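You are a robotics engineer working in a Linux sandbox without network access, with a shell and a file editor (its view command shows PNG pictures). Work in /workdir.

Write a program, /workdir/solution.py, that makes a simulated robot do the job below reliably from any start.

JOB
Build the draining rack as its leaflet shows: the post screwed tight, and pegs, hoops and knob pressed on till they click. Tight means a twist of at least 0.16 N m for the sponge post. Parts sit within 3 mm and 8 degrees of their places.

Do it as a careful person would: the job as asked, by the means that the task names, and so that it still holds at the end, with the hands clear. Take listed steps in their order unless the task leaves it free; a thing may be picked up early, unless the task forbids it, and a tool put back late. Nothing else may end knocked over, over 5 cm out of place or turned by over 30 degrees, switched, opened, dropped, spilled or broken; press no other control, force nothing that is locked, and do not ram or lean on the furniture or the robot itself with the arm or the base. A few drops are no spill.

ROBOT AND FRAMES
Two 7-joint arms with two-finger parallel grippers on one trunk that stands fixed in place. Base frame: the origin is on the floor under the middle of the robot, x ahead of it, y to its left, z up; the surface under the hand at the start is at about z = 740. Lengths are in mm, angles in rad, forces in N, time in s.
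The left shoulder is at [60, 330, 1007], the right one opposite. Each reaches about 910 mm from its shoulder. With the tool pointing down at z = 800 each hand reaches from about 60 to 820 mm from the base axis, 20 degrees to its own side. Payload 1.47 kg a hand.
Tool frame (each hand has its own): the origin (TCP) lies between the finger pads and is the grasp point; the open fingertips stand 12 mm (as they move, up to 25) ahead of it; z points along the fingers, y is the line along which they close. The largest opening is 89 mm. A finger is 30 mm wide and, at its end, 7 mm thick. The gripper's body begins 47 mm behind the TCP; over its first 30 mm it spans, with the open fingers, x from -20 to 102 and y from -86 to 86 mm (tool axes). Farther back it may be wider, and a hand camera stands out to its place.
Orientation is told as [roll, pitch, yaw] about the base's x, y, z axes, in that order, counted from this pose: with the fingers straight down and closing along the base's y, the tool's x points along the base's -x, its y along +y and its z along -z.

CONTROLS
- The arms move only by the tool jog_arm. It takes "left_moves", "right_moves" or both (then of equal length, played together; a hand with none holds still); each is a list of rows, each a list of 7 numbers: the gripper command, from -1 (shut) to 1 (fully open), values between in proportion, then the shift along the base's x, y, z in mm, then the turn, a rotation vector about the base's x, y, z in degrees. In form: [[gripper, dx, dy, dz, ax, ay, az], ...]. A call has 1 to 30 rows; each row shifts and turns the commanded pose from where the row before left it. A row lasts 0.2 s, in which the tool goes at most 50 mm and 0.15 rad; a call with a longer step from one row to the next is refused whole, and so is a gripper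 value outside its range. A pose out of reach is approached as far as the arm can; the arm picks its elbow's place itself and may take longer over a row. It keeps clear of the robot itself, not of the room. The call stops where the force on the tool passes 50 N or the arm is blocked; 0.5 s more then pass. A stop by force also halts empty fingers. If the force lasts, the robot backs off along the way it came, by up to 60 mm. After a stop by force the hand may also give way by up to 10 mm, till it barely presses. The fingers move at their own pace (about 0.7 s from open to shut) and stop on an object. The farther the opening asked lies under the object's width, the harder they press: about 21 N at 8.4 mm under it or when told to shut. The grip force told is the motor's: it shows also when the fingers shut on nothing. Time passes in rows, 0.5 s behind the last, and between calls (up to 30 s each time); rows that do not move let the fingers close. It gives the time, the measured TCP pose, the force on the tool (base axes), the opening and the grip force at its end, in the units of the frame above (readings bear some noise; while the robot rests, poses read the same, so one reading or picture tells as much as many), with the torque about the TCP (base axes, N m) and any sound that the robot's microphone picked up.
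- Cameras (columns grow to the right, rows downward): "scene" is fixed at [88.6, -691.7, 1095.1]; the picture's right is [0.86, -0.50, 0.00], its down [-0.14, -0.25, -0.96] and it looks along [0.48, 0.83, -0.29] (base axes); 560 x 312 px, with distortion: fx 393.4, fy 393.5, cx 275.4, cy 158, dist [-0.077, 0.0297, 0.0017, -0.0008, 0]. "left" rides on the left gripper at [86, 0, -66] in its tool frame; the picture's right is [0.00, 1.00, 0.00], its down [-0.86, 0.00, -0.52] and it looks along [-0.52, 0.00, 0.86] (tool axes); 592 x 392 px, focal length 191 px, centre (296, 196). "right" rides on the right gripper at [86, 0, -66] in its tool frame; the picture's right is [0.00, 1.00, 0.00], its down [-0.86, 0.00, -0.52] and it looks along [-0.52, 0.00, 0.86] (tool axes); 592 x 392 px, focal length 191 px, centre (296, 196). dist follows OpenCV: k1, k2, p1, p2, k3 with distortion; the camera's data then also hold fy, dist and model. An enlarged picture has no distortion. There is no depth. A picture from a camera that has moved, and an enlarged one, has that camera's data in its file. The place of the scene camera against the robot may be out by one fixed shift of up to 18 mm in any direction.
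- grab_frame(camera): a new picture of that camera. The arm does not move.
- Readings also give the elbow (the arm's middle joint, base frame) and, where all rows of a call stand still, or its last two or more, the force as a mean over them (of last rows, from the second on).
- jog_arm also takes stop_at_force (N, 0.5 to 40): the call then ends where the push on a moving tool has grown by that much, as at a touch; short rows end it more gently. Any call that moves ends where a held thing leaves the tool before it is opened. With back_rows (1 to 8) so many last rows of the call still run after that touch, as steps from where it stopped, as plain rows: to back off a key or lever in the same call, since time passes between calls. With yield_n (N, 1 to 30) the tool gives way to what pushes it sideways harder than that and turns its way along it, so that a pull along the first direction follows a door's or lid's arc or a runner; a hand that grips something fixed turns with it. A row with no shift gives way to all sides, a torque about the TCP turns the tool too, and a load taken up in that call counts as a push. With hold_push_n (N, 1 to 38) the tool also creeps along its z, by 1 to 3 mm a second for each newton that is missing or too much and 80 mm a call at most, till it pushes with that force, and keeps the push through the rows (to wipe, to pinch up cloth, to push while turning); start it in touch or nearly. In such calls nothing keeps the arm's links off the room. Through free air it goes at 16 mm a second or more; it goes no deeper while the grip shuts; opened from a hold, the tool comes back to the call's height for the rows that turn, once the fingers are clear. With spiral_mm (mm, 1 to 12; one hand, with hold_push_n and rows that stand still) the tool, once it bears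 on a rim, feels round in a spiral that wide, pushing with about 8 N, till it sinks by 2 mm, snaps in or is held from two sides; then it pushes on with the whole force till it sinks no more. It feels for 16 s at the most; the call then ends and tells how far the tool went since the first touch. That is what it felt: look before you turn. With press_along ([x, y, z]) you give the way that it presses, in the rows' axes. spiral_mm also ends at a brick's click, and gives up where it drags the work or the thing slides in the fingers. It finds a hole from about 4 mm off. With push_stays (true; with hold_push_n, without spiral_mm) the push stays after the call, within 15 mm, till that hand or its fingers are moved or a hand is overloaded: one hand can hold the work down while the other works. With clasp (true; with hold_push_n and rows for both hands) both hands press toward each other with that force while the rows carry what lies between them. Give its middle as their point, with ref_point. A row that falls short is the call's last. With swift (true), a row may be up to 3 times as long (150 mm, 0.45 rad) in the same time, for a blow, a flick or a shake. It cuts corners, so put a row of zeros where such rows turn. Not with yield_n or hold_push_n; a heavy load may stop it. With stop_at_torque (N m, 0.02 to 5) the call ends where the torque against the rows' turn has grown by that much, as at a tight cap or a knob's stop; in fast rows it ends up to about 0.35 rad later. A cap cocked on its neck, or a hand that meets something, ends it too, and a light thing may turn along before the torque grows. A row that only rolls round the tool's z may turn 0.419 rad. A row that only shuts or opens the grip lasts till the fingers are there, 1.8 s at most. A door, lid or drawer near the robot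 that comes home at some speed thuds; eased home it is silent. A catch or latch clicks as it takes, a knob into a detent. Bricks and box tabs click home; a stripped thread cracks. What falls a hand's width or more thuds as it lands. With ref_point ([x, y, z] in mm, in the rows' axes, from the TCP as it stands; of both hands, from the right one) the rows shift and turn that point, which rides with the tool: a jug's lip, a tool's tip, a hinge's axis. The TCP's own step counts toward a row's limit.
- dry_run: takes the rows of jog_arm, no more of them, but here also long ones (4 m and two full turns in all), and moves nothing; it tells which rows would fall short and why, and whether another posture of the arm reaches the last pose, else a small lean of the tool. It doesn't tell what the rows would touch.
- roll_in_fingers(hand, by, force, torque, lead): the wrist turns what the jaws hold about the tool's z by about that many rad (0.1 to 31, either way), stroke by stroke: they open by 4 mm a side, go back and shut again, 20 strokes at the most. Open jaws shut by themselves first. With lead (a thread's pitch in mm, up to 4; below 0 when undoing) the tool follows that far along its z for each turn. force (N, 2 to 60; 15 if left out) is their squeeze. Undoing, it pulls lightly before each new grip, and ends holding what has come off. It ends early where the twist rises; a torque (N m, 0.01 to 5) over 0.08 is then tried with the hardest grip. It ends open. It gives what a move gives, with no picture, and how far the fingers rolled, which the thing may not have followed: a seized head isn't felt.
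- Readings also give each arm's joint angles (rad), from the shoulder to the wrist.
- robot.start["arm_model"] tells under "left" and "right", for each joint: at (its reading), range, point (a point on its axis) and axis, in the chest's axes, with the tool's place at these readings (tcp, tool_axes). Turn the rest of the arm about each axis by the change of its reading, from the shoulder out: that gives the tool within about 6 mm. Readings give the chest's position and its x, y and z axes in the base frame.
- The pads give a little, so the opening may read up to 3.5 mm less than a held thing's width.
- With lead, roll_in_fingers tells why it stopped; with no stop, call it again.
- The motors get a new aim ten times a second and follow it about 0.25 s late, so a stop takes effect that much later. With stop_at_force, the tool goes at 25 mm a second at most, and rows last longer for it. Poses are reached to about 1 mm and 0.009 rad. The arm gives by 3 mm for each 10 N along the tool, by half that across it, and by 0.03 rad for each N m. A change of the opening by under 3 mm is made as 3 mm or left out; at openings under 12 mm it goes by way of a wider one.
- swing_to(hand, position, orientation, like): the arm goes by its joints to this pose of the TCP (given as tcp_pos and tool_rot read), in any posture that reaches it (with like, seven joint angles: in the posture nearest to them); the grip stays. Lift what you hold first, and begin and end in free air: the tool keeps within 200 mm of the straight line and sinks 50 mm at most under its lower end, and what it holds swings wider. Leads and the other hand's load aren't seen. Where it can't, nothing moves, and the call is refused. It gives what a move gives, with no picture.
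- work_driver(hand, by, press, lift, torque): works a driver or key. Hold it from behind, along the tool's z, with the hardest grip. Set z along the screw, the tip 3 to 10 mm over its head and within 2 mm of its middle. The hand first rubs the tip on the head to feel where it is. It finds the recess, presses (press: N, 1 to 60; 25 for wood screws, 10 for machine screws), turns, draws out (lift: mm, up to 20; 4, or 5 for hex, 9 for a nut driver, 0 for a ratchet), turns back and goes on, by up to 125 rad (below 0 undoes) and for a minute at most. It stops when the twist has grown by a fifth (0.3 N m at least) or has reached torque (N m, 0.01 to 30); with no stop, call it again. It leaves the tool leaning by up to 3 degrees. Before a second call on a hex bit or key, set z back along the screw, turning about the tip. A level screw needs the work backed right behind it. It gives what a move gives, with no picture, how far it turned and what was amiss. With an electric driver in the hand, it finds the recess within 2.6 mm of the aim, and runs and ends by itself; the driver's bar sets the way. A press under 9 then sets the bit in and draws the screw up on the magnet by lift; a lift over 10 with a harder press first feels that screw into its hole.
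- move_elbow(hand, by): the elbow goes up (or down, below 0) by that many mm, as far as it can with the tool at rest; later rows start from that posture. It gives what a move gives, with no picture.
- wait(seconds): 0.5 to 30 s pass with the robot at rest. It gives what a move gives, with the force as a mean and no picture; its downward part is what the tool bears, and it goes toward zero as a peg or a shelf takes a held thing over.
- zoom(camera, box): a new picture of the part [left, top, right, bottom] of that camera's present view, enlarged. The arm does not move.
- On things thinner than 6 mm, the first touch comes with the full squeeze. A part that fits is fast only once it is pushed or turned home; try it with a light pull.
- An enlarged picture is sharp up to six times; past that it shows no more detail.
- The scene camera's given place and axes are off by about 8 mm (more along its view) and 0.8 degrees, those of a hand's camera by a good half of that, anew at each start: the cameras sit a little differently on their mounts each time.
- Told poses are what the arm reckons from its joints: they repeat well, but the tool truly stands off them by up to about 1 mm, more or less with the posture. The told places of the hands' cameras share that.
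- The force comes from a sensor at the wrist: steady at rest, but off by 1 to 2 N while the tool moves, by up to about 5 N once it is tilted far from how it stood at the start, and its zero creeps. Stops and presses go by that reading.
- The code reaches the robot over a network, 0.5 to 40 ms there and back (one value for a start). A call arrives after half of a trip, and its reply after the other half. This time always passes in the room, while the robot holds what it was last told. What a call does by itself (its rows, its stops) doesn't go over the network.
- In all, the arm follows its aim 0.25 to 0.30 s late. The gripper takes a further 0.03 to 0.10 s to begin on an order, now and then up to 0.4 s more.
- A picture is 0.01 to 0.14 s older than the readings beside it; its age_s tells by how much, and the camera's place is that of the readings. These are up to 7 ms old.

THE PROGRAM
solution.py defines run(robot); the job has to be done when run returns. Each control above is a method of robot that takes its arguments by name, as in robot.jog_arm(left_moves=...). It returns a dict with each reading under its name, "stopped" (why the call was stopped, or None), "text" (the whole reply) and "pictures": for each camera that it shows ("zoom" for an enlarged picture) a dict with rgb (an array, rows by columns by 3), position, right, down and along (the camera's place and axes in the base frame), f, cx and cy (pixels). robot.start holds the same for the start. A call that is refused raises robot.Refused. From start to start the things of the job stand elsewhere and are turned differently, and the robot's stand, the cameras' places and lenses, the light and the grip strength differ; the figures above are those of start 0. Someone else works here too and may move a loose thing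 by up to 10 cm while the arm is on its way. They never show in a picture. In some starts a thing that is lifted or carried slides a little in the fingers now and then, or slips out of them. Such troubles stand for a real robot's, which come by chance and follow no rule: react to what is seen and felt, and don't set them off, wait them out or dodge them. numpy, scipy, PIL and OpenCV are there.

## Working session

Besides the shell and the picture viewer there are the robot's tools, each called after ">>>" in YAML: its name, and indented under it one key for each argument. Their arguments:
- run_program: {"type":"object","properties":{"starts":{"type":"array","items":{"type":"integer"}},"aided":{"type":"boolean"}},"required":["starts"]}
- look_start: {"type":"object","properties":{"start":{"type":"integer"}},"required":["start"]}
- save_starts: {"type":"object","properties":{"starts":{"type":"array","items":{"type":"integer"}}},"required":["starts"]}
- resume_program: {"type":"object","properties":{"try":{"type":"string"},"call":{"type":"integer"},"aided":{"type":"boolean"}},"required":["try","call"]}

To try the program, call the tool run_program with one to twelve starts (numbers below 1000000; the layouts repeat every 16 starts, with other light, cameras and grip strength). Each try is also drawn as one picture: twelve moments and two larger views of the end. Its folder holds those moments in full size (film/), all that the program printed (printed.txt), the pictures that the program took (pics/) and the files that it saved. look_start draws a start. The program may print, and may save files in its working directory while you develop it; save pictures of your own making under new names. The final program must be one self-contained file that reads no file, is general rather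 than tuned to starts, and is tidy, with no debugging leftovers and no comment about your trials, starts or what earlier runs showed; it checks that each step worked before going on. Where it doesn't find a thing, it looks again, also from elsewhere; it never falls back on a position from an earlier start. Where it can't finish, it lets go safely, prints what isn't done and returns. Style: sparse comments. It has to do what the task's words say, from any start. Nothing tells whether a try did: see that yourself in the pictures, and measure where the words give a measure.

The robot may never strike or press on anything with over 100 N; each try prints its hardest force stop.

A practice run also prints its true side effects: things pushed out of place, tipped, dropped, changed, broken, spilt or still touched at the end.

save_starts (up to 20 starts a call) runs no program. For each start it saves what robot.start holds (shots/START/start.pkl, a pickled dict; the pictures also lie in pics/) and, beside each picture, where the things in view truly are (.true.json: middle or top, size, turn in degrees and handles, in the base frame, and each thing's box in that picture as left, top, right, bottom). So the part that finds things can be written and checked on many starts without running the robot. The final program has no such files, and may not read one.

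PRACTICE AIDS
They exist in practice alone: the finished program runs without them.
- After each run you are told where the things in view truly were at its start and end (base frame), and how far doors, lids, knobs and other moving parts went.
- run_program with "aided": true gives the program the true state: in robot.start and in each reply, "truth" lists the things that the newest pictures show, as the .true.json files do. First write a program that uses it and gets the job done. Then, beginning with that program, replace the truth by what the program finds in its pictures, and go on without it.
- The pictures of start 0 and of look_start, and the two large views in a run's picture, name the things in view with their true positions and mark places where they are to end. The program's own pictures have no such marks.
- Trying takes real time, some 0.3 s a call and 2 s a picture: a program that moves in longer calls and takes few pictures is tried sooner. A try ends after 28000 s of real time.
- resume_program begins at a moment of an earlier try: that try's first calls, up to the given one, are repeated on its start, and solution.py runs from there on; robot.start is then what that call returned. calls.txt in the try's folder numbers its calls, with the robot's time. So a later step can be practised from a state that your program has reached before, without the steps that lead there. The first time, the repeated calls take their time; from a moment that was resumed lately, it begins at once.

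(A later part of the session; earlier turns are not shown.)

```bash
cd /workdir; cat src/a_math.py src/b_shapes.py src/c_arm.py
```

```text
"""Builds the draining rack. Lengths are in mm; poses are 4x4 matrices in the robot's base frame."""
from contextlib import suppress
from dataclasses import dataclass, replace
from functools import lru_cache

import cv2
import numpy as np
from scipy.spatial import ConvexHull
from scipy.spatial.transform import Rotation

TABLE = 740.0
X, Y, Z = np.eye(3)
DOWN = np.diag([-1.0, 1.0, -1.0])
inv = np.linalg.inv
norm = np.linalg.norm


class Trouble(Exception):
    """A step did not work out."""


# ---------------------------------------------------------------- poses

def frame(rotation, position):
    rotation = np.asarray(rotation, float)
    pose = np.zeros(rotation.shape[:-2] + (4, 4))
    pose[..., :3, :3], pose[..., :3, 3], pose[..., 3, 3] = rotation, position, 1
    return pose


def shift(x=0.0, y=0.0, z=0.0):
    return frame(np.eye(3), (x, y, z))


def spin(vector):
    return Rotation.from_rotvec(vector).as_matrix()


def turn(axis, degrees):
    return frame(spin(np.multiply.outer(np.radians(degrees), axis)), 0)


def about(point, degrees):
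    """A turn about the upright line through a point."""
    centre = frame(np.broadcast_to(np.eye(3), np.shape(point) + (3,)), point)
    return centre @ turn(Z, degrees) @ inv(centre)


def nudge(six):
    return frame(spin(six[3:]), six[:3])


def apply(pose, points):
    return points @ np.swapaxes(pose[..., :3, :3], -1, -2) + (pose[..., None, :3, 3] if np.ndim(points) > 1 else pose[..., :3, 3])


def unit(vector):
    return vector / np.maximum(norm(vector, axis=-1, keepdims=True), 1e-9)


def turn_between(a, b):
    return Rotation.from_matrix(b[..., :3, :3] @ np.swapaxes(a[..., :3, :3], -1, -2)).as_rotvec()


def angle_between(a, b):
    return np.degrees(np.arccos(np.clip(np.sum(a * b, -1), -1, 1)))


def wrap(angle, period=2 * np.pi):
    return (angle + period / 2) % period - period / 2


def split(pose):
    """A tool pose as position, lean from straight down (two numbers) and twist."""
    along = pose[..., :3, 2]
    axis = np.cross(-Z, along)
    lean = unit(axis) * np.arctan2(norm(axis, axis=-1), -along[..., 2])[..., None]
    rest = spin(-lean) @ pose[..., :3, :3] @ DOWN
    twist = np.arctan2(rest[..., 1, 0], rest[..., 0, 0])
    return np.concatenate([pose[..., :3, 3], lean[..., :2], twist[..., None]], -1)


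def join(six):
    flat = np.reshape(six, (-1, 6))
    rotation = spin(flat[:, 3:] * [1, 1, 0]) @ spin(flat[:, 3:] * Z) @ DOWN
    return frame(rotation, flat[:, :3]).reshape(np.shape(six)[:-1] + (4, 4))


# ---------------------------------------------------------------- shapes: lists of convex solids, each given by its corners

def lathe(bottom, top, radius, top_radius=None, x=0.0, y=0.0, sides=36):
    angles = np.arange(sides) * 2 * np.pi / sides
    ring = np.c_[np.cos(angles), np.sin(angles), np.zeros(sides)] * (1 + (np.pi / sides) ** 2 / 3)
    return np.vstack([ring * radius + (x, y, bottom), ring * (top_radius or radius) + (x, y, top)])


def box(xs, ys, zs):
    return np.array([(x, y, z) for x in xs for y in ys for z in zs], float)


def rod(start, end, radius):
    along = unit(np.subtract(end, start, dtype=float))
    across = unit(np.cross(along, X if abs(along[0]) < 0.9 else Y))
    pose = frame(np.array([across, np.cross(along, across), along]).T, start)
    return apply(pose, lathe(0, norm(np.subtract(end, start)), radius, sides=20))


def placed(pose, solids):
    return [apply(pose, solid) for solid in solids]


def fingertip(opening):
    return np.sqrt(55 ** 2 - (35.47 - (89 - opening) / 2) ** 2) - 30.04


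def finger_solids(opening):
    tip, inner = fingertip(opening) - 0.55, opening / 2 + 0.4
    pad = [(side * (12.85 + 2.7 * np.cos(a)), z + way * 2.7 * np.sin(a))
           for side in (-1, 1) for way, z in ((1, tip - 2.7), (-1, tip - 36.3)) for a in np.linspace(0, np.pi / 2, 4)]
    return ([np.array([(x, side * y, z) for x, z in pad for y in (inner, inner + 6.6)]) for side in (-1, 1)]
            + [box((-7.6, 7.6), (side * (inner + 2), side * (inner + 13.4)), (tip - 36, tip - 11)) for side in (-1, 1)])


def gripper_solids(opening):
    """The fingers, their links and, last, the body."""
    tip, inner = fingertip(opening), opening / 2
    links = [np.vstack([box((-18, 18), (side * (inner + 3), side * (inner + 25)), [tip - 42]),
                        box((-18, 18), (side * 15, side * (inner + 46)), (tip - 66, tip - 86))]) for side in (-1, 1)]
    return finger_solids(opening) + links + [np.vstack([box((-22, 22), (-51, 51), [-42]), box((-37, 37), (-51, 51), (-85, -150))])]


WRIST = [box((78, 106), (-14, 14), (-94, -62)), rod((92, 0, -78), (37, 0, -122), 8), box((-56, -33), (-20, 20), (-117, -80)),
         lathe(-290, -150, 46, sides=16)]

PEG_STUDS = [(x, 57) for x in (-118, -72, -26, 20)]
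HOOP_STUDS = [(x, -25) for x in (-118, -84, -50, -16)]
POST_STUD, RING = (94, 51), (94, -37)
FLOOR = 12.0
TRAY = box((-139, 139), (-81, 81), (0, 16))
STUD_TOPS = ([lathe(23.3, 23.4, 5, None, x, y, 24) for x, y in PEG_STUDS]
             + [lathe(21.9, 22, 4, None, x, y + side, 24) for x, y in HOOP_STUDS for side in (-35, 35)])
RING_TOP = [lathe(21.1, 21.2, 33.5, None, *RING, 60)]
RELIEF = ([box((-139, 139), (-81, 81), (0, FLOOR))] + STUD_TOPS + RING_TOP + [lathe(FLOOR, 26, 6, None, *POST_STUD)]
          + [box((side * 135, side * 139), (-81, 81), (0, 16)) for side in (-1, 1)]
          + [box((-139, 139), (side * 77, side * 81), (0, 16)) for side in (-1, 1)])
LEAFLET_LEAN = np.radians(29)


def hoop_solids():
    arch = [(0, 13.25 + 21.75 * np.cos(a), 52.85 + 21.75 * np.sin(a)) for a in np.linspace(0, np.pi / 2, 5)]
    line = [(0, 35, 15), *arch, *[(0, -y, z) for _, y, z in arch[::-1]], (0, -35, 15)]
    return ([lathe(0, 16.1, 9.5, y=y) for y in (-35, 35)] + [box((-5.9, 5.9), (-35, 35), (2, 13.8))]
            + [rod(a, b, 2.85) for a, b in zip(line, line[1:])])


def six_pins():
    return [lathe(8.3, 13.2, 2.7, None, 18.9 * np.cos(a), 18.9 * np.sin(a), 16) for a in np.arange(6) * np.pi / 3]


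def vanes(bottom, top):
    return [box((-23.6, 23.6), (-1, 1), (bottom, top)), box((-1, 1), (-23.6, 23.6), (bottom, top))]


@dataclass(eq=False)
class Kind:
    """A kind of part. Its frame lies in the middle of its underside, z up as it is fitted."""
    name: str
    colour: str
    solids: list
    tilts: tuple            # how it can rest on the table: degrees about its y axis, the usual way first
    folds: int = 0          # how many turns about z look alike; 0 if it is round
    marks: list = None      # details that show its turn
    mouth: tuple = None     # height and radius of the opening that tells its ends apart
    faces: tuple = ()       # flat faces that shine

    @property
    def height(self):
        return np.vstack(self.solids)[:, 2].max()

    @property
    def overturn(self):
        return shift(z=self.height) @ turn(Y, 180)

    def rest(self, tilt):
        corners = apply(turn(Y, tilt), np.vstack(self.solids))
        return shift(-(corners[:, 0].min() + corners[:, 0].max()) / 2, 0, TABLE - corners[:, 2].min()) @ turn(Y, tilt)

    def turns(self, tilt, step):
        if tilt % 180:
            return np.arange(0, 360, step)
        return np.arange(0, 360 / self.folds, step) if self.folds else np.zeros(1)


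BASE = Kind("base", "grey", [TRAY], (0,), 2)
PEG = Kind("cup peg", "green", [lathe(0, 15.4, 13.2), lathe(15.4, 70, 7.3, 5.9), lathe(70, 81.2, 4)], (96.1, 0))
TIP = Kind("peg tip", "red", [lathe(0, 14.6, 9.2), lathe(14.6, 18.5, 9.2, 6.9)], (0, 90, 180), mouth=(0, 4.4))
HOOP = Kind("plate hoop", "blue", hoop_solids(), (0, 95.6), 2)
POST = Kind("sponge post", "steel", [lathe(0, 17, 14.9), lathe(17, 50, 8.9), lathe(50, 91, 6.4), lathe(91, 111.5, 3.9)],
            (96.9, 0), faces=(lathe(16.7, 16.8, 14.9), lathe(91, 91.1, 5.35), lathe(112, 112.1, 2.7)))
DISH = Kind("sponge dish", "orange", [lathe(0, 15, 30, sides=60)], (0, 90, 180), mouth=(15, 27))
HANGER = Kind("brush hanger", "yellow", [lathe(0, 8.3, 23.3, sides=60), *six_pins()], (0, 90, 180), 6, six_pins())
KNOB = Kind("knob", "black", [lathe(0, 19.3, 10.4)], (0, 90, 180), mouth=(0, 4.2))
BEAKER = Kind("cutlery beaker", "blue", [lathe(0, 79.3, 29, 28.8, sides=60)], (0, 90, 180), mouth=(79.3, 26.5))
DIVIDER = Kind("cutlery divider", "green", [lathe(0, 4.6, 24.7, sides=60), *vanes(4.6, 74.5), lathe(74.5, 96.2, 7.7)],
               (0, 90), 4, vanes(73.5, 74.5))
LEAFLET = Kind("leaflet", "white", [box((z * np.tan(LEAFLET_LEAN) - 4, 190), (-212, 212), (0, z + 12)) for z in range(0, 250, 12)], (0,))
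KIT = {BEAKER: 1, DIVIDER: 1, HOOP: 4, PEG: 4, TIP: 4, DISH: 1, HANGER: 1, KNOB: 1, POST: 1}


@dataclass(eq=False)
class Seat:
    """A part's place on the base."""
    kind: Kind
    pose: np.ndarray
    entry: float            # how far above its place the part meets the rack
    click: bool = False


STEPS = ([Seat(PEG, shift(x, y, FLOOR), 11.5, True) for x, y in PEG_STUDS]
         + [Seat(TIP, shift(x, y, 83), 11) for x, y in PEG_STUDS]
         + [Seat(HOOP, shift(x, y, FLOOR), 10, True) for x, y in HOOP_STUDS]
         + [Seat(POST, shift(*POST_STUD, FLOOR), 12), Seat(DISH, shift(*POST_STUD, 62), 62),
            Seat(HANGER, shift(*POST_STUD, 104), 20), Seat(KNOB, shift(*POST_STUD, 113), 11, True),
            Seat(BEAKER, shift(*RING, FLOOR), 9.2), Seat(DIVIDER, shift(*RING, 16), 76)])


@dataclass(eq=False)
class Part:
    kind: Kind
    pose: np.ndarray
    astray: bool = False    # it rests on or against something, not on the bare table

    @property
    def solids(self):
        return placed(self.pose, self.kind.solids)

    @property
    def middle(self):
        corners = np.vstack(self.solids)
        return (corners.min(0) + corners.max(0)) / 2


# ---------------------------------------------------------------- the arms

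ROW_SHIFT, ROW_TURN, ROW_ROLL = 46.0, 0.14, 0.4
FOLDED, STRETCH = 230.0, 647.0      # from the shoulder to the wrist
LENS = frame(np.array([[0, 1, 0], [-0.85574, 0, -0.5174], [-0.5174, 0, 0.85574]]).T, (86, 0, -66))


def duration(change):
    """How many rows a change of position, lean and twist takes."""
    return np.maximum(norm(change[..., :3], axis=-1) / ROW_SHIFT, 1.1 * norm(change[..., 3:], axis=-1) / ROW_TURN)


def paced(way, slowness=1.0):
    """Poses along a way, one row apart."""
    way = np.array(way)
    clock = np.r_[0, np.cumsum(duration(np.diff(way, axis=0)) * slowness + 1e-6)]
    ticks = np.linspace(0, clock[-1], int(clock[-1] + 0.98) + 1)
    return join(np.stack([np.interp(ticks, clock, column) for column in way.T], 1))


class Arm:
    def __init__(self, robot, readings, side):
        self.robot, self.readings, self.side = robot, readings, side
        self.outward = 1 if side == "left" else -1
        model = robot.start["arm_model"][side]
        chest = frame(np.array(readings["chest axes"]).T, readings["chest position"])
        self.zero, self.limits = np.array(model["at"]), np.array(model["range"])
        self.pivots = apply(chest, np.array(model["point"]))
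        self.axes = unit(np.array(model["axis"]) @ chest[:3, :3].T)
        self.tool = chest @ frame(np.array(model["tool_axes"]).T, model["tcp"])
        self.asked = 89.0
        self.lens = robot.start["pictures"][side]
        self.stand, self.mount, self.drift = np.eye(4), np.eye(4), np.eye(4)
        self.white = np.full(3, 200.0)
        self.idle = np.zeros(3)         # the force that was read before the last touch
        self.heard = ""
        self.home = None                # the joint angles that it first rested at

    def read(self, name):
        return np.array(self.readings[f"{self.side}_{name}"], float)

    @property
    def told(self):
        return frame(Rotation.from_euler("xyz", self.read("tool_rot")).as_matrix() @ DOWN, self.read("tcp_pos"))

    @property
    def pose(self):
        told = self.told
        return self.stand @ frame(self.drift[:3, :3] @ told[:3, :3], self.drift[:3, 3] + told[:3, 3])

    @property
    def opening(self):
        return float(self.read("grip_width"))

    @property
    def roll(self):
        return self.read("joint angles")[6] * self.outward

    @property
    def contorted(self):
        joints = self.read("joint angles")
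        return joints[5] < 0 or abs(joints[[0, 2, 4]]).max() > 2.2

    def wrist(self, poses):
        flange, along = apply(poses, -247 * Z), poses[..., :3, 2]
        inward = self.pivots[0] - flange
        return flange + 76 * unit(inward - along * np.sum(inward * along, -1, keepdims=True))

    def forward(self, joints):
        """Tool pose, joint axes and joint places for a batch of joint angles."""
        chain, axes, pivots = np.tile(np.eye(4), (len(joints), 1, 1)), [], []
        for axis, pivot, angle in zip(self.axes, self.pivots, (joints - self.zero).T):
            axes.append(chain[:, :3, :3] @ axis)
            pivots.append(apply(chain, pivot))
            rotation = spin(np.outer(angle, axis))
            chain = chain @ frame(rotation, pivot - rotation @ pivot)
        return chain @ self.tool, np.stack(axes, 1), np.stack(pivots, 1)

    def follow(self, paths, joints):
        """Joint angles at the ends of a batch of paths, and the least room (rad) left to a joint's limit."""
        joints = np.broadcast_to(joints, (len(paths), 7)).copy()
        room = np.full(len(paths), np.inf)
        for step in range(paths.shape[1]):
            goal = paths[:, step]
            for _ in range(3):
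                pose, axes, pivots = self.forward(joints)
                error = np.hstack([(goal - pose)[:, :3, 3] / 300, turn_between(pose, goal)])
                jacobian = np.dstack([np.cross(axes, pose[:, None, :3, 3] - pivots) / 300, axes])
                gain = jacobian.transpose(0, 2, 1) @ jacobian + 1e-3 * np.eye(6)
                joints += np.clip((jacobian @ np.linalg.solve(gain, error[..., None]))[..., 0], -0.5, 0.5)
            left = np.minimum(joints - self.limits[:, 0], self.limits[:, 1] - joints).min(1)
            span = norm(pivots[:, 4] - pivots[:, 0], axis=1)
            left = np.minimum(left, np.minimum((STRETCH - span) / 60, (span - FOLDED) / 200))
            room = np.minimum(room, np.where(norm(error, axis=1) > 0.02, -1, left))
        return joints, room

    def course(self, goals):
        """Where the tool is and its change to some goal poses, twisting the way round that the last joint allows."""
        start = split(self.pose)
        change = split(goals) - start
        bearings = [np.arctan2(*(apply(pose, -150 * Z) - self.pivots[0])[..., 1::-1].T) for pose in (self.pose, goals)]
        roll = self.roll + bearings[0] - bearings[1]
        change[..., 5] = wrap(roll + change[..., 5]) - roll
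        return start, change

    def strain(self, goals):
        """A cost for coming down on each goal from above; infinite where the joints don't allow it."""
        start, change = self.course(shift(z=110) @ goals)
        paths = join(start + change[:, None] * np.linspace(0, 1, 9)[1:, None])
        joints, _ = self.follow(paths[:, :-1], self.read("joint angles"))
        _, room = self.follow(np.stack([paths[:, -1], shift(z=55) @ goals, goals], 1), joints)
        return np.where(room > 0.08, 3 * np.maximum(0.4 - room, 0) + 0.06 * abs(change[:, 5]), np.inf)

    def line(self, goal, rows=1):
        start, change = self.course(goal)
        return join(start + change * np.linspace(0, 1, max(rows, int(duration(change)) + 1) + 1)[:, None])

    def rows(self, path):
        if len(path) < 2:
            return []
        steps = np.hstack([np.diff(path[:, :3, 3], axis=0), np.degrees(turn_between(path[:-1], path[1:]))])
        return [[self.asked / 44.5 - 1, *step] for step in steps.tolist()]

    def rolls(self, to):
        """Rows that only roll the wrist, until its last joint stands at this angle."""
        count = int(abs(to - self.roll) / ROW_ROLL) + 1
        return self.rows(self.pose @ turn(Z, np.degrees(np.linspace(0, self.roll - to, count + 1))))

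    def call(self, name, **arguments):
        try:
            reply = getattr(self.robot, name)(**arguments)
        except self.robot.Refused as refusal:
            raise Trouble(f"{name} was refused: {refusal}") from None
        self.readings.update(reply)
        self.heard += str(reply.get("heard") or "")
        return reply

    def jog(self, rows, **options):
        """Plays rows and tells why they were stopped, if they were."""
        for first in range(0, len(rows), 30):
            stopped = self.call("jog_arm", **{f"{self.side}_moves": rows[first:first + 30]}, **options)["stopped"]
            if stopped:
                return stopped
        return None

    def reaches(self, path):
        """Whether the arm would get to the end of a path, if need be after lifting its elbow."""
        rows = self.rows(path[np.unique(np.linspace(0, len(path) - 1, 25).round().astype(int))])

        def falls_short():
            return bool(rows) and f" {len(rows)} (" in self.call("dry_run", **{f"{self.side}_moves": rows})["text"]

        if not falls_short():
            return True
        self.call("move_elbow", hand=self.side, by=300)
        return not falls_short()

    def move(self, goal, rows=1, **options):
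        return self.jog(self.rows(self.line(goal, rows)), **options)

    def rest(self):
        """Brings the joints back to their resting posture, with the tool where it is."""
        joints = self.read("joint angles")
        if self.home is None:
            self.home = joints
        if abs(joints - self.home).max() > 0.9:
            with suppress(Trouble):
                self.call("swing_to", hand=self.side, position=self.read("tcp_pos").tolist(),
                          orientation=self.read("tool_rot").tolist(), like=self.home.tolist())

    def grip(self, opening):
        self.asked = float(np.clip(opening, 0, 89))
        self.move(self.pose)

    def lower(self, by, force, step=2.0):
        """Goes straight down until the push has grown by this force; tells whether it has."""
        goal, self.idle = shift(z=-by) @ self.pose, self.read("contact_force")
        touched = self.move(goal, int(by / step) + 1, stop_at_force=force)
        short = (self.pose - goal)[2, 3]
        if not touched and short > 3:       # the arm's aim now lies below the tool
            self.move(shift(z=short) @ self.pose)
        return bool(touched)

    def bear(self, force, depth):
        """Pushes down step by step, giving way to the sides, up to a force, a depth or a click; then eases off."""
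        start, sent, self.heard = self.pose, np.zeros(6), ""
        for _ in range(int(force + depth) // 2 + 4):
            excess = self.read("contact_force") - self.idle - (force + 1) * Z
            if self.heard or excess[2] > -1 or (start - self.pose)[2, 3] > depth:
                break
            step = np.r_[np.clip(excess * (0.35, 0.35, 0.8), -2.5, 2.5), np.degrees(turn_between(self.pose, start))]
            if self.jog([[self.asked / 44.5 - 1, *step.tolist()]]):
                return
            sent += step
        gone = np.r_[(self.pose - start)[:3, 3], np.degrees(turn_between(start, self.pose))]
        self.jog([[self.asked / 44.5 - 1, *((gone - sent) / 2).tolist()]] * 2)

    def twist(self, point):
        """The torque (N m) that the hand feels about the upright line through a point."""
        self.call("wait", seconds=0.5)
        return self.read("ft_torque")[2] + np.cross(self.pose[:3, 3] - point, self.read("contact_force"))[2] / 1000

    def look(self, points=None, margin=0):
        """A picture from this hand; given some points, an enlarged one of them and of what lies within a margin of them."""
        if points is None:
            view = View(self, self.call("grab_frame", camera=self.side)["pictures"][self.side])
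        else:
            seen, size = apply(inv(self.pose @ LENS @ self.mount), points), np.array(self.lens["rgb"].shape[1::-1])
            scale = self.lens["f"] / np.maximum(seen[:, 2:], 40)
            low, high = ((seen[:, :2] - margin) * scale).min(0), ((seen[:, :2] + margin) * scale).max(0)
            half = size / 2 * np.clip(((high - low) / size).max(), 0.3, 1)
            centre = np.clip((low + high + size) / 2, half, size - half)
            view = View(self, self.call("zoom", camera=self.side, box=np.r_[centre - half, centre + half].tolist())["pictures"]["zoom"])
        tool, told = view.told @ inv(LENS), self.told
        self.drift = frame(tool[:3, :3] @ told[:3, :3].T, (tool - told)[:3, 3])
        return view


def move_both(arms, goals):
    count = max(len(arm.line(goal)) - 1 for arm, goal in zip(arms, goals))
    rows = {f"{arm.side}_moves": arm.rows(arm.line(goal, count)) for arm, goal in zip(arms, goals)}
    for first in range(0, count, 30):
        if arms[0].call("jog_arm", **{name: moves[first:first + 30] for name, moves in rows.items()})["stopped"]:
            return
```

```bash
cd /workdir; cat src/d_vision.py src/e_find.py
```

```text
# ---------------------------------------------------------------- pictures

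EDGE_WEIGHTS = {"green": (-1, 1, 0), "red": (1, -1, 0), "orange": (1, -0.5, -0.5), "yellow": (0.5, 0.5, -1), "blue": (-1, 0, 1),
                "grey": (-0.3, -0.4, -0.2), "black": (-0.3, -0.4, -0.2), "white": (0.3, 0.4, 0.2)}
HUES = {"red": (1.2, -0.17), "orange": (0.58, -0.6), "yellow": (0.12, -0.8), "green": (-0.46, -0.8), "blue": (-0.33, 0.5)}


def ramp(value, zero, one):
    return np.clip((value - zero) / (one - zero), 0, 1)


class View:
    """A picture from a hand's camera."""

    def __init__(self, arm, picture):
        self.arm, self.rgb = arm, picture["rgb"]
        self.f, self.centre = picture["f"], np.array([picture["cx"], picture["cy"]]) - 0.5
        u, _, v = np.linalg.svd(np.array([picture["right"], picture["down"], picture["along"]]).T)
        self.told = frame(u @ v, picture["position"])
        self.opening = arm.opening
        self.smooth = cv2.GaussianBlur(self.rgb.astype(np.float32), (0, 0), 0.7)

    @property
    def pose(self):
        return self.arm.stand @ self.told @ self.arm.mount

    @property
    def tool(self):
        return self.arm.stand @ self.told @ inv(LENS)

    def pixels(self, points):
        return points[..., :2] / np.maximum(points[..., 2:], 5) * self.f + self.centre

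    def project(self, points):
        return self.pixels(apply(inv(self.pose), points))

    def contains(self, pixels, border=3):
        return ((pixels > border) & (pixels < np.array(self.rgb.shape[1::-1]) - 1 - border)).all(-1)

    def cover(self, solids, grow=0):
        """The pixels that these solids cover."""
        mask, to_camera = np.zeros(self.rgb.shape[:2], np.uint8), inv(self.pose)
        for solid in solids:
            corners = apply(to_camera, solid)
            if corners[:, 2].max() > 5:
                cv2.fillConvexPoly(mask, cv2.convexHull(np.round(self.pixels(corners) * 8).astype(np.int32)), 1, shift=3)
        return cv2.dilate(mask, disc(grow))

    def hand(self, body=True):
        return self.cover(placed(self.tool, gripper_solids(self.opening)[:None if body else -1]), 2 + self.f / 100)

    def shows(self, colour):
        """How much each pixel looks like this colour, from 0 to 1; "thing" is whatever is not table, floor or wall."""
        rgb = self.smooth / np.float32(self.arm.white) + 0.03
        light, chroma = rgb.mean(2), np.log(rgb[..., ::2] / rgb[..., 1:2])
        depth = norm(chroma, axis=2)

        def hue(nominal, tolerance):
            return ramp(angle_between(unit(chroma), unit(np.array(nominal))), tolerance + 10, tolerance)

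        if colour in HUES:
            return hue(HUES[colour], 25 if colour == "blue" else 10) * ramp(depth / norm(HUES[colour]), 0.2, 0.5)
        if colour in ("grey", "black"):
            return (ramp(light, 0.8, 0.68) if colour == "grey" else ramp(light, 0.65, 0.45)) * ramp(depth, 0.5, 0.3)
        ground = cv2.medianBlur(np.uint8(np.clip(light * 150, 0, 255)), 2 * int(self.f / 20) + 1) / 150
        grain = ramp(cv2.GaussianBlur(abs(light - ground) / (ground + 0.05), (0, 0), self.f / 160), 0.02, 0.08)
        if colour == "steel":
            return grain * ramp(cv2.dilate(depth, disc(2)), 0.35, 0.22) * ramp(cv2.GaussianBlur(light, (0, 0), 2), 0.5, 0.65)
        return np.maximum(ramp(light, 0.6, 0.45), np.maximum(grain, ramp(depth, 0.2, 0.35)) * (1 - hue((0.5, -0.85), 15) * ramp(depth, 0.1, 0.2)))


def disc(radius):
    return cv2.getStructuringElement(cv2.MORPH_ELLIPSE, (2 * int(radius) + 1,) * 2)


def sample(image, pixels):
    pixels = np.float32(pixels).reshape(len(pixels), -1, 2)
    return cv2.remap(image, pixels[..., 0], pixels[..., 1], cv2.INTER_LINEAR, borderMode=cv2.BORDER_REPLICATE)


class Outline:
    """The outline of some solids in one view. place(x) gives their pose for the parameters x of a fit."""

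    def __init__(self, view, solids, colour, place, hidden=None, error=0.15):
        self.view, self.solids, self.place, self.error = view, solids, place, error
        self.hidden = view.hand() if hidden is None else hidden
        self.image = view.smooth @ np.float32(EDGE_WEIGHTS[colour]) if colour in EDGE_WEIGHTS else view.smooth

    def to_camera(self, x):
        return inv(self.view.pose) @ self.place(x)

    def trace(self, x):
        """Points on the visible outline, their pixels and the outward normals there."""
        view, to_camera = self.view, self.to_camera(x)
        self.scale = view.f / max(apply(to_camera, np.mean([s.mean(0) for s in self.solids], 0))[2], 50)
        points, normals, union = [], [], np.zeros(view.rgb.shape[:2], np.uint8)
        for solid in self.solids:
            pixels = view.pixels(apply(to_camera, solid))
            order = cv2.convexHull(np.float32(pixels), returnPoints=False)[:, 0]
            cv2.fillConvexPoly(union, np.round(pixels[order] * 8).astype(np.int32), 1, shift=3)
            order = np.r_[order, order[0]]
            sides = np.diff(pixels[order], axis=0)
            length = np.r_[0, np.cumsum(norm(sides, axis=1))]
            at = np.linspace(0, length[-1], int(np.clip(length[-1] / max(2, self.scale), 6, 300)), endpoint=False) + 1e-3
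            points.append(np.stack([np.interp(at, length, column) for column in solid[order].T], 1))
            normals.append(unit(sides[np.searchsorted(length[:-1], at) - 1][:, ::-1] * (1, -1)))
        points, normals = np.vstack(points), np.vstack(normals)
        pixels = view.pixels(apply(to_camera, points))
        seen = (view.contains(pixels) & (sample(union, np.round(pixels + 1.6 * normals))[:, 0] == 0)
                & (sample(self.hidden, np.round(pixels))[:, 0] == 0))
        return points[seen], pixels[seen], normals[seen]

    def match(self, x, reach):
        """Looks for an edge within reach (mm) of each outline point."""
        self.points, pixels, self.normals = self.trace(x)
        self.edges, self.strength = pixels, np.zeros(len(pixels))
        if not len(pixels):
            return
        reach = max(2, round(reach * self.scale))
        steps = np.arange(-reach - 1, reach + 1.1, 0.5)
        values = sample(self.image, pixels[:, None] + self.normals[:, None] * steps[:, None])
        drop, steps = values[:, :-4] - values[:, 4:], steps[2:-2]
        if drop.ndim == 3:
            drop = norm(drop, axis=2) / 2
        best = np.argmax(drop * np.exp(-0.5 * (steps / reach) ** 2), 1).clip(1, len(steps) - 2)
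        before, self.strength, after = (drop[np.arange(len(best)), best + k] for k in (-1, 0, 1))
        peak = np.clip(0.5 * (before - after) / np.minimum(before - 2 * self.strength + after, -1e-6), -1, 1)
        self.edges = pixels + self.normals * (steps[best] + 0.5 * peak)[:, None]

    def misfit(self, x):
        pixels = self.view.pixels(apply(self.to_camera(x), self.points))
        return ((pixels - self.edges) * self.normals).sum(1) / self.scale

    def agrees(self, x):
        return (self.strength > 5) & (abs(self.misfit(x)) < max(0.5, 0.8 / self.scale))


def fit(outlines, spread, reaches=(4, 2, 1), start=0.0):
    """Parameters, each expected within its spread of zero, that lay the outlines on edges; and the share that lies on one."""
    spread = np.array(spread, float)
    x = start / np.maximum(spread, 1e-9)
    for reach in reaches:
        for outline in outlines:
            outline.match(x * spread, reach)

        def misfit(x):
            return np.concatenate([outline.misfit(x * spread) for outline in outlines])

        trust = np.concatenate([np.clip(o.strength / 10 - 0.3, 0, 1) / (len(o.points) + 15) / o.error ** 2 for o in outlines])
        now = misfit(x)
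        slope = np.array([misfit(x + 0.01 * e) - now if e @ spread else 0 * now for e in np.eye(len(x))]).T / 0.01
        step = np.zeros(len(x))
        for width in reach / np.array([1, 2, 3, 4, 4, 4]):
            weight = trust / (1 + ((now + slope @ step) / width) ** 2) ** 2
            step = -np.linalg.solve(slope.T * weight @ slope + np.eye(len(x)), slope.T @ (weight * now) + x)
        x = x + step
    agree = np.concatenate([outline.agrees(x * spread) for outline in outlines])
    return x * spread, agree.sum() / (len(agree) + 4)


# ---------------------------------------------------------------- finding things

CELL = 4.0
UNSEEN = np.float32(0.4)    # the share of a colour that is granted to what a view can't see


def volume(views, colour, low, high, layers, hidden):
    """For each cell above a patch of table: how much the views show the colour there, and the weight of those that see it."""
    size = tuple(int(n) for n in (np.subtract(high, low)[::-1] // CELL + 1))
    total = np.zeros((layers, size[1], size[0], 2), np.float32)
    for view, mask in zip(views, hidden):
        seen = np.float32(mask == 0)
        image = np.dstack([np.float32(view.shows(colour)) * seen, seen])
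        lens = np.array([[view.f, 0, view.centre[0]], [0, view.f, view.centre[1]], [0, 0, 1]]) @ inv(view.pose)[:3]
        for layer in range(layers):
            plane = np.array([[0, CELL, low[0]], [CELL, 0, low[1]], [0, 0, TABLE + (layer + 0.5) * CELL], [0, 0, 1]])
            total[layer] += cv2.warpPerspective(image, lens @ plane, size, flags=cv2.INTER_LINEAR | cv2.WARP_INVERSE_MAP)
    return total[..., 0] / (total[..., 1] + 0.05), total[..., 1]


def probes(solids):
    """Points inside some solids on the table, and points on the table around them."""
    shares = (0.94, 0.8) if np.ptp(solids[0][:, 0]) > 200 else (0.65, 0.3)
    inside = np.vstack([s.mean(0) + share * (s[::len(s) // 10 * 2 + 1] - s.mean(0)) for s in solids for share in shares])
    print_ = np.zeros((400, 400), np.uint8)
    for solid in solids:
        if solid[:, 2].min() < TABLE + 20:
            cv2.fillConvexPoly(print_, cv2.convexHull(np.int32(solid[:, :2] + 200)), 1)
    around = cv2.findContours(cv2.dilate(print_, disc(9)), cv2.RETR_EXTERNAL, cv2.CHAIN_APPROX_NONE)[0][0][:, 0] - 200
    around = around[::len(around) // 24]
    return inside, np.c_[around, np.full(len(around), TABLE + 5)]


def guesses(kind, tilts, views, hidden, low, high):
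    """Poses at which the pictures show this kind's colour and shape, the best first."""
    margin = 170 if kind is BASE else 70
    low, high = np.subtract(low, margin), np.add(high, margin)
    layers = int(max(apply(kind.rest(tilt), np.vstack(kind.solids))[:, 2].max() for tilt in tilts) - TABLE) // int(CELL) + 2
    filled, _ = volume(views, kind.colour, low, high, layers, hidden)
    edge = int(margin // CELL)
    cells = np.argwhere(filled[:4, edge:-edge, edge:-edge].max(0) > 0.3) + edge
    found = []
    for tilt in tilts if len(cells) else ():
        shapes = probes(placed(kind.rest(tilt), kind.solids))
        poses = turn(Z, kind.turns(tilt, 4 if kind is BASE else 10))
        scores = []
        for pose in poses:
            steps = [np.int32(np.round((apply(pose, points) - (0, 0, TABLE + CELL / 2)) / CELL)) for points in shapes]
            inside, around = (filled[s[:, 2].clip(0), cells[:, :1] + s[:, 0], cells[:, 1:] + s[:, 1]].mean(1) for s in steps)
            scores.append(inside - 0.8 * around)
        best, score = np.argmax(scores, 0), np.max(scores, 0)
        while score.max() > 0.25:
            k = score.argmax()
            found.append((score[k], shift(*(low + cells[k] * CELL)) @ poses[best[k]] @ kind.rest(tilt)))
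            score[norm(cells - cells[k], axis=1) * CELL < (100 if kind is BASE else 18)] = 0
    return sorted(found, key=lambda guess: -guess[0])


def moved(pose, centre):
    """The pose as a function of a small shift and a turn about a centre."""
    return lambda x: shift(*centre) @ nudge(x) @ shift(*-centre) @ pose


def refine(part, views, hidden, reaches=(6, 4, 2, 1)):
    """The part's pose as its outline shows it, and the share of the outline that agrees."""
    place = moved(part.pose, part.middle)
    spread = (6, 6, 0, 0, 0, 0.15 if part.kind.folds or part.pose[2, 2] ** 2 < 0.9 else 0)
    x, quality = fit([Outline(view, part.kind.solids, part.kind.colour, place, mask) for view, mask in zip(views, hidden)],
                     np.multiply((1.5, 1.5, 1, 0.05, 0.05, 0.05), len(views)) if part.astray else spread, reaches)
    return place(x), quality


def screens(views, part, others):
    """For each view, the pixels in which the hand or another part may hide this part's outline."""
    masks = []
    for view in views:
        eye = view.pose[:3, 3]
        front = [o for o in others if o.kind in KIT and (o.kind.colour == part.kind.colour or norm(o.middle - eye) < norm(part.middle - eye) + 10)]
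        masks.append(view.hand() | view.cover([solid for other in front for solid in other.solids], 1 + view.f / 150))
    return masks


def overlap(a, b):
    corners = [np.vstack([s for s in part.solids])[:, :2] for part in (a, b)]
    return cv2.intersectConvexConvex(*(cv2.convexHull(np.float32(c)) for c in corners))[0] > 60


def locate(kind, views, low, high, others, count, tilts, least):
    """Up to count parts of a kind that lie within a patch of table, apart from the other parts."""
    hidden = [view.hand() for view in views]
    fits = []
    for score, pose in guesses(kind, tilts, views, hidden, low, high):
        part = Part(kind, pose)
        if len(fits) < 2 * count + 4 and not any(overlap(part, other) for other in others):
            part.pose, quality = refine(part, views, screens(views, part, others))
            fits.append((score, quality, part))
    found = []
    for score, quality, part in sorted(fits, key=lambda f: -f[0] - f[1]):
        if score + quality > least and not any(overlap(part, other) for other in others + found):
            found.append(part)
    return found[:count]


def colour_test(kind, views, others, ground):
    """A function that tells for points in space how much all views show this kind's colour there."""
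    images = []
    for view in views:
        image = np.float32(view.shows(kind.colour))
        for other in others:
            if other.kind in KIT:
                cover = view.cover(other.solids, 1) > 0
                image[cover] = np.maximum(image[cover] * (other.kind.colour != kind.colour), UNSEEN)
        images.append(np.pad(np.where(view.hand(), UNSEEN, image)[1:-1, 1:-1], 1, constant_values=UNSEEN))

    def shown(points):
        colour = np.mean([sample(image, view.project(points)) for view, image in zip(views, images)], 0)
        return colour - np.clip(ground.depth(points[..., None, :], 0) / 10 - 0.3, 0, 1)

    return shown


@lru_cache(None)
def core(kind):
    """Some points just under a part's surface."""
    points = np.vstack([0.85 * (skin([solid], 4) - solid.mean(0)) + solid.mean(0) for solid in kind.solids])
    return np.random.default_rng(0).permutation(points)[:120]


def strays(kind, shown, low, high):
    """Parts that may lie anyhow, on or against other things: random poses climb towards where the kind's colour is shown."""
    dice, middle = np.random.default_rng(0), core(kind).mean(0)
    points = core(kind) - middle
    slabs = np.moveaxis(np.mgrid[low[0]:high[0]:CELL, low[1]:high[1]:CELL, TABLE + 3:TABLE + 120:CELL], 0, -1)
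    cells = np.vstack([slab[shown(slab) > 0.6] for slab in slabs])
    if not len(cells):
        return []
    rotations = Rotation.from_quat(dice.normal(size=(12000, 4))).as_matrix()
    poses = frame(rotations, dice.choice(cells, 12000) - (rotations @ dice.choice(points, 12000)[..., None])[..., 0])
    scores = shown(apply(poses, points)).mean(1)
    for count, size in zip(np.geomspace(1500, 150, 160), np.geomspace(5, 0.4, 160)):
        best = np.argsort(-scores)[:int(count)]
        steps = size * dice.normal(size=(2, len(best), 3))
        tries = poses[best] @ frame(spin(steps[0] / norm(points, axis=1).max()), steps[1])
        score = shown(apply(tries, points)).mean(1)
        poses, scores = np.where((score > scores[best])[:, None, None], tries, poses[best]), np.maximum(score, scores[best])
    parts = []
    for pose in poses[np.argsort(-scores)] @ shift(*-middle):
        if len(parts) < 8 and not any(near(part, pose, 15, 30) for part in parts):
            parts.append(Part(kind, pose, True))
    return parts


def near(part, pose, distance, degrees):
    """Whether a part lies within this distance and angle of a pose, whatever its turn about its own axis."""
    return norm(part.middle - Part(part.kind, pose).middle) < distance and angle_between(part.pose[:3, 2], pose[:3, 2]) < degrees


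def settled(part):
    """The part as it rests on the bare table, if its pose is close to that."""
    for tilt in part.kind.tilts:
        ahead = part.pose[:, 2 if tilt % 180 else 0]
        rest = Part(part.kind, turn(Z, np.degrees(np.arctan2(ahead[1], ahead[0]))) @ part.kind.rest(tilt))
        rest.pose = shift(*(part.middle - rest.middle)[:2]) @ rest.pose
        if near(part, rest.pose, 3.5, 10):
            return rest
    return part


def contrast(solids, pose, view, hidden):
    """How strongly a view shows edges along the outline of some solids."""
    outline = Outline(view, solids, None, lambda x: pose, hidden)
    outline.match(None, 0.5)
    return np.sum(np.sqrt(np.maximum(outline.strength, 0))) / (len(outline.strength) + 10)


def true_turn(part, view, hidden):
    """The part's pose, turned to where its marks lie on edges."""
    poses = part.pose @ turn(Z, wrap(part.kind.turns(0, 2), 360 / part.kind.folds))
    return max(poses, key=lambda pose: contrast(part.kind.marks, pose, view, hidden))


def rate(part, views, others):
    """Refines a part's pose and tells how well its outline, and the opening at one of its ends, agree with the views."""
    hidden = screens(views, part, others)
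    part.pose = refine(part, views, hidden, (3, 2, 1))[0]
    marks = []
    for view, mask in zip(views, hidden):
        pose, quality = refine(part, [view], [mask], (2, 1))
        if part.kind.mouth:
            height, radius = part.kind.mouth
            eye = unit(apply(inv(pose), view.pose[:3, 3]) - height * Z)
            if eye[2] * (1 if height else -1) > 0.3:
                quality += 0.15 * np.clip(contrast([lathe(height, height + 0.1, radius)], pose, view, mask) - 1.2, -1, 1)
        marks.append(quality)
    return np.mean(marks)


def candidates(kind, views, low, high, others, ground):
    """Where a part of this kind may be, however it lies: scores up to about 2 and parts, the best first."""
    shown = colour_test(kind, views, others, ground)
    parts = locate(kind, views, low, high, others, 3, kind.tilts, 0.5) + strays(kind, shown, low, high)
    if kind.mouth:
        parts += [replace(part, pose=part.pose @ kind.overturn) for part in parts]
    scores = [rate(part, views, others) + shown(apply(part.pose, core(kind))[None]).mean() + 0.05 * (not part.astray) for part in parts]
    return sorted(zip(scores, parts), key=lambda pair: -pair[0])


def find_base(views, low, high):
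    """The base's pose to within some millimetres; its ring and studs tell which way round it lies."""
    hidden = [view.hand() for view in views]
    fits = []
    for _, pose in guesses(BASE, (0,), views, hidden, low, high)[:3]:
        for way in (0, 180):
            places, quality = [], 0
            for view, mask in zip(views, hidden):
                place = moved(pose @ turn(Z, way), pose[:3, 3])
                x, share = fit([Outline(view, [TRAY], "grey", place, mask), Outline(view, STUD_TOPS + RING_TOP, "white", place, mask)],
                               (10, 10, 0, 0, 0, 0.05), (14, 8, 4, 2))
                places.append(x)
                quality += share / len(views)
            fits.append((quality, place(np.median(places, 0))))
    return max(fits, key=lambda f: f[0], default=(0, None))


def find_leaflet(views, base):
    """The leaflet leans behind the base: on its plane the prints in all views fall together."""
    across, up = np.meshgrid(np.arange(-270, 271, 3.0), np.arange(3, 130, 3.0))
    sheet = np.stack([up * np.sin(LEAFLET_LEAN), across, up * np.cos(LEAFLET_LEAN)], -1)
    images = [np.dstack([np.log(view.smooth.mean(2) + 10), np.float32(view.hand() == 0)]) for view in views]

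    def agreement(pose):
        prints = []
        for view, image in zip(views, images):
            pixels = view.project(apply(pose, sheet))
            light, free = np.moveaxis(sample(image, pixels), 2, 0)
            prints.append(np.tanh(10 * (light - cv2.GaussianBlur(light, (0, 0), 2))) * free * view.contains(pixels, 8))
        return (np.sum(prints, 0) ** 2 - np.sum(np.square(prints), 0)).mean(0)

    pose = shift(base[0, 3] + 125, base[1, 3], TABLE)
    for steps in ([shift(x) for x in range(-60, 121, 4)], turn(Z, np.arange(-8, 8.1)), [shift(x) for x in range(-6, 7, 2)]):
        pose = max((pose @ step for step in steps), key=lambda pose: agreement(pose).sum())
    columns = agreement(pose)
    columns = np.convolve(np.minimum(columns, np.median(columns) / 2), np.ones(131), "same")
    return pose @ shift(y=np.mean(across[0, columns > 0.985 * columns.max()]))


def calibrate(arm, views, base):
    """Finds how the camera sits on this hand, from the fingers and the base. Gives the base's pose as this arm sees it."""
    def seen_from(view, pose):
        return lambda x: view.pose @ inv(nudge(x[:6])) @ inv(view.pose) @ pose(x)

    def tray(x):
        return shift(*x[6:9]) @ base @ turn(Z, x[9])

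    for reaches in ((12, 8, 5), (4, 3, 2, 1)):
        outlines = []
        for view in views:
            root = view.cover(placed(view.tool, [box((-20, 20), (-90, 90), (-60, fingertip(view.opening) - 33))]))
            outlines += [Outline(view, finger_solids(view.opening), "black", seen_from(view, lambda x, tool=view.tool: tool), root, 0.2),
                         Outline(view, STUD_TOPS + RING_TOP, "white", seen_from(view, tray), None, 0.25)]
            if reaches[0] > 10:
                outlines.append(Outline(view, [TRAY], "grey", seen_from(view, tray), None, 1))
        x, _ = fit(outlines, [5] * 3 + [0.012] * 3 + [8, 8, 0.5, 2], reaches)
        base, arm.mount = tray(x), arm.mount @ nudge(x[:6])
    return base


def table_colour(views):
    spots = np.array([(x, y, TABLE) for x in range(450, 760, 10) for y in range(-300, 300, 10)])
    colours = np.vstack([sample(view.smooth, pixels[view.contains(pixels)])[:, 0] for view in views for pixels in [view.project(spots)]])
    order = np.argsort(colours.sum(1))
    return np.median(colours[order[int(0.55 * len(order)):int(0.9 * len(order))]], 0)
```

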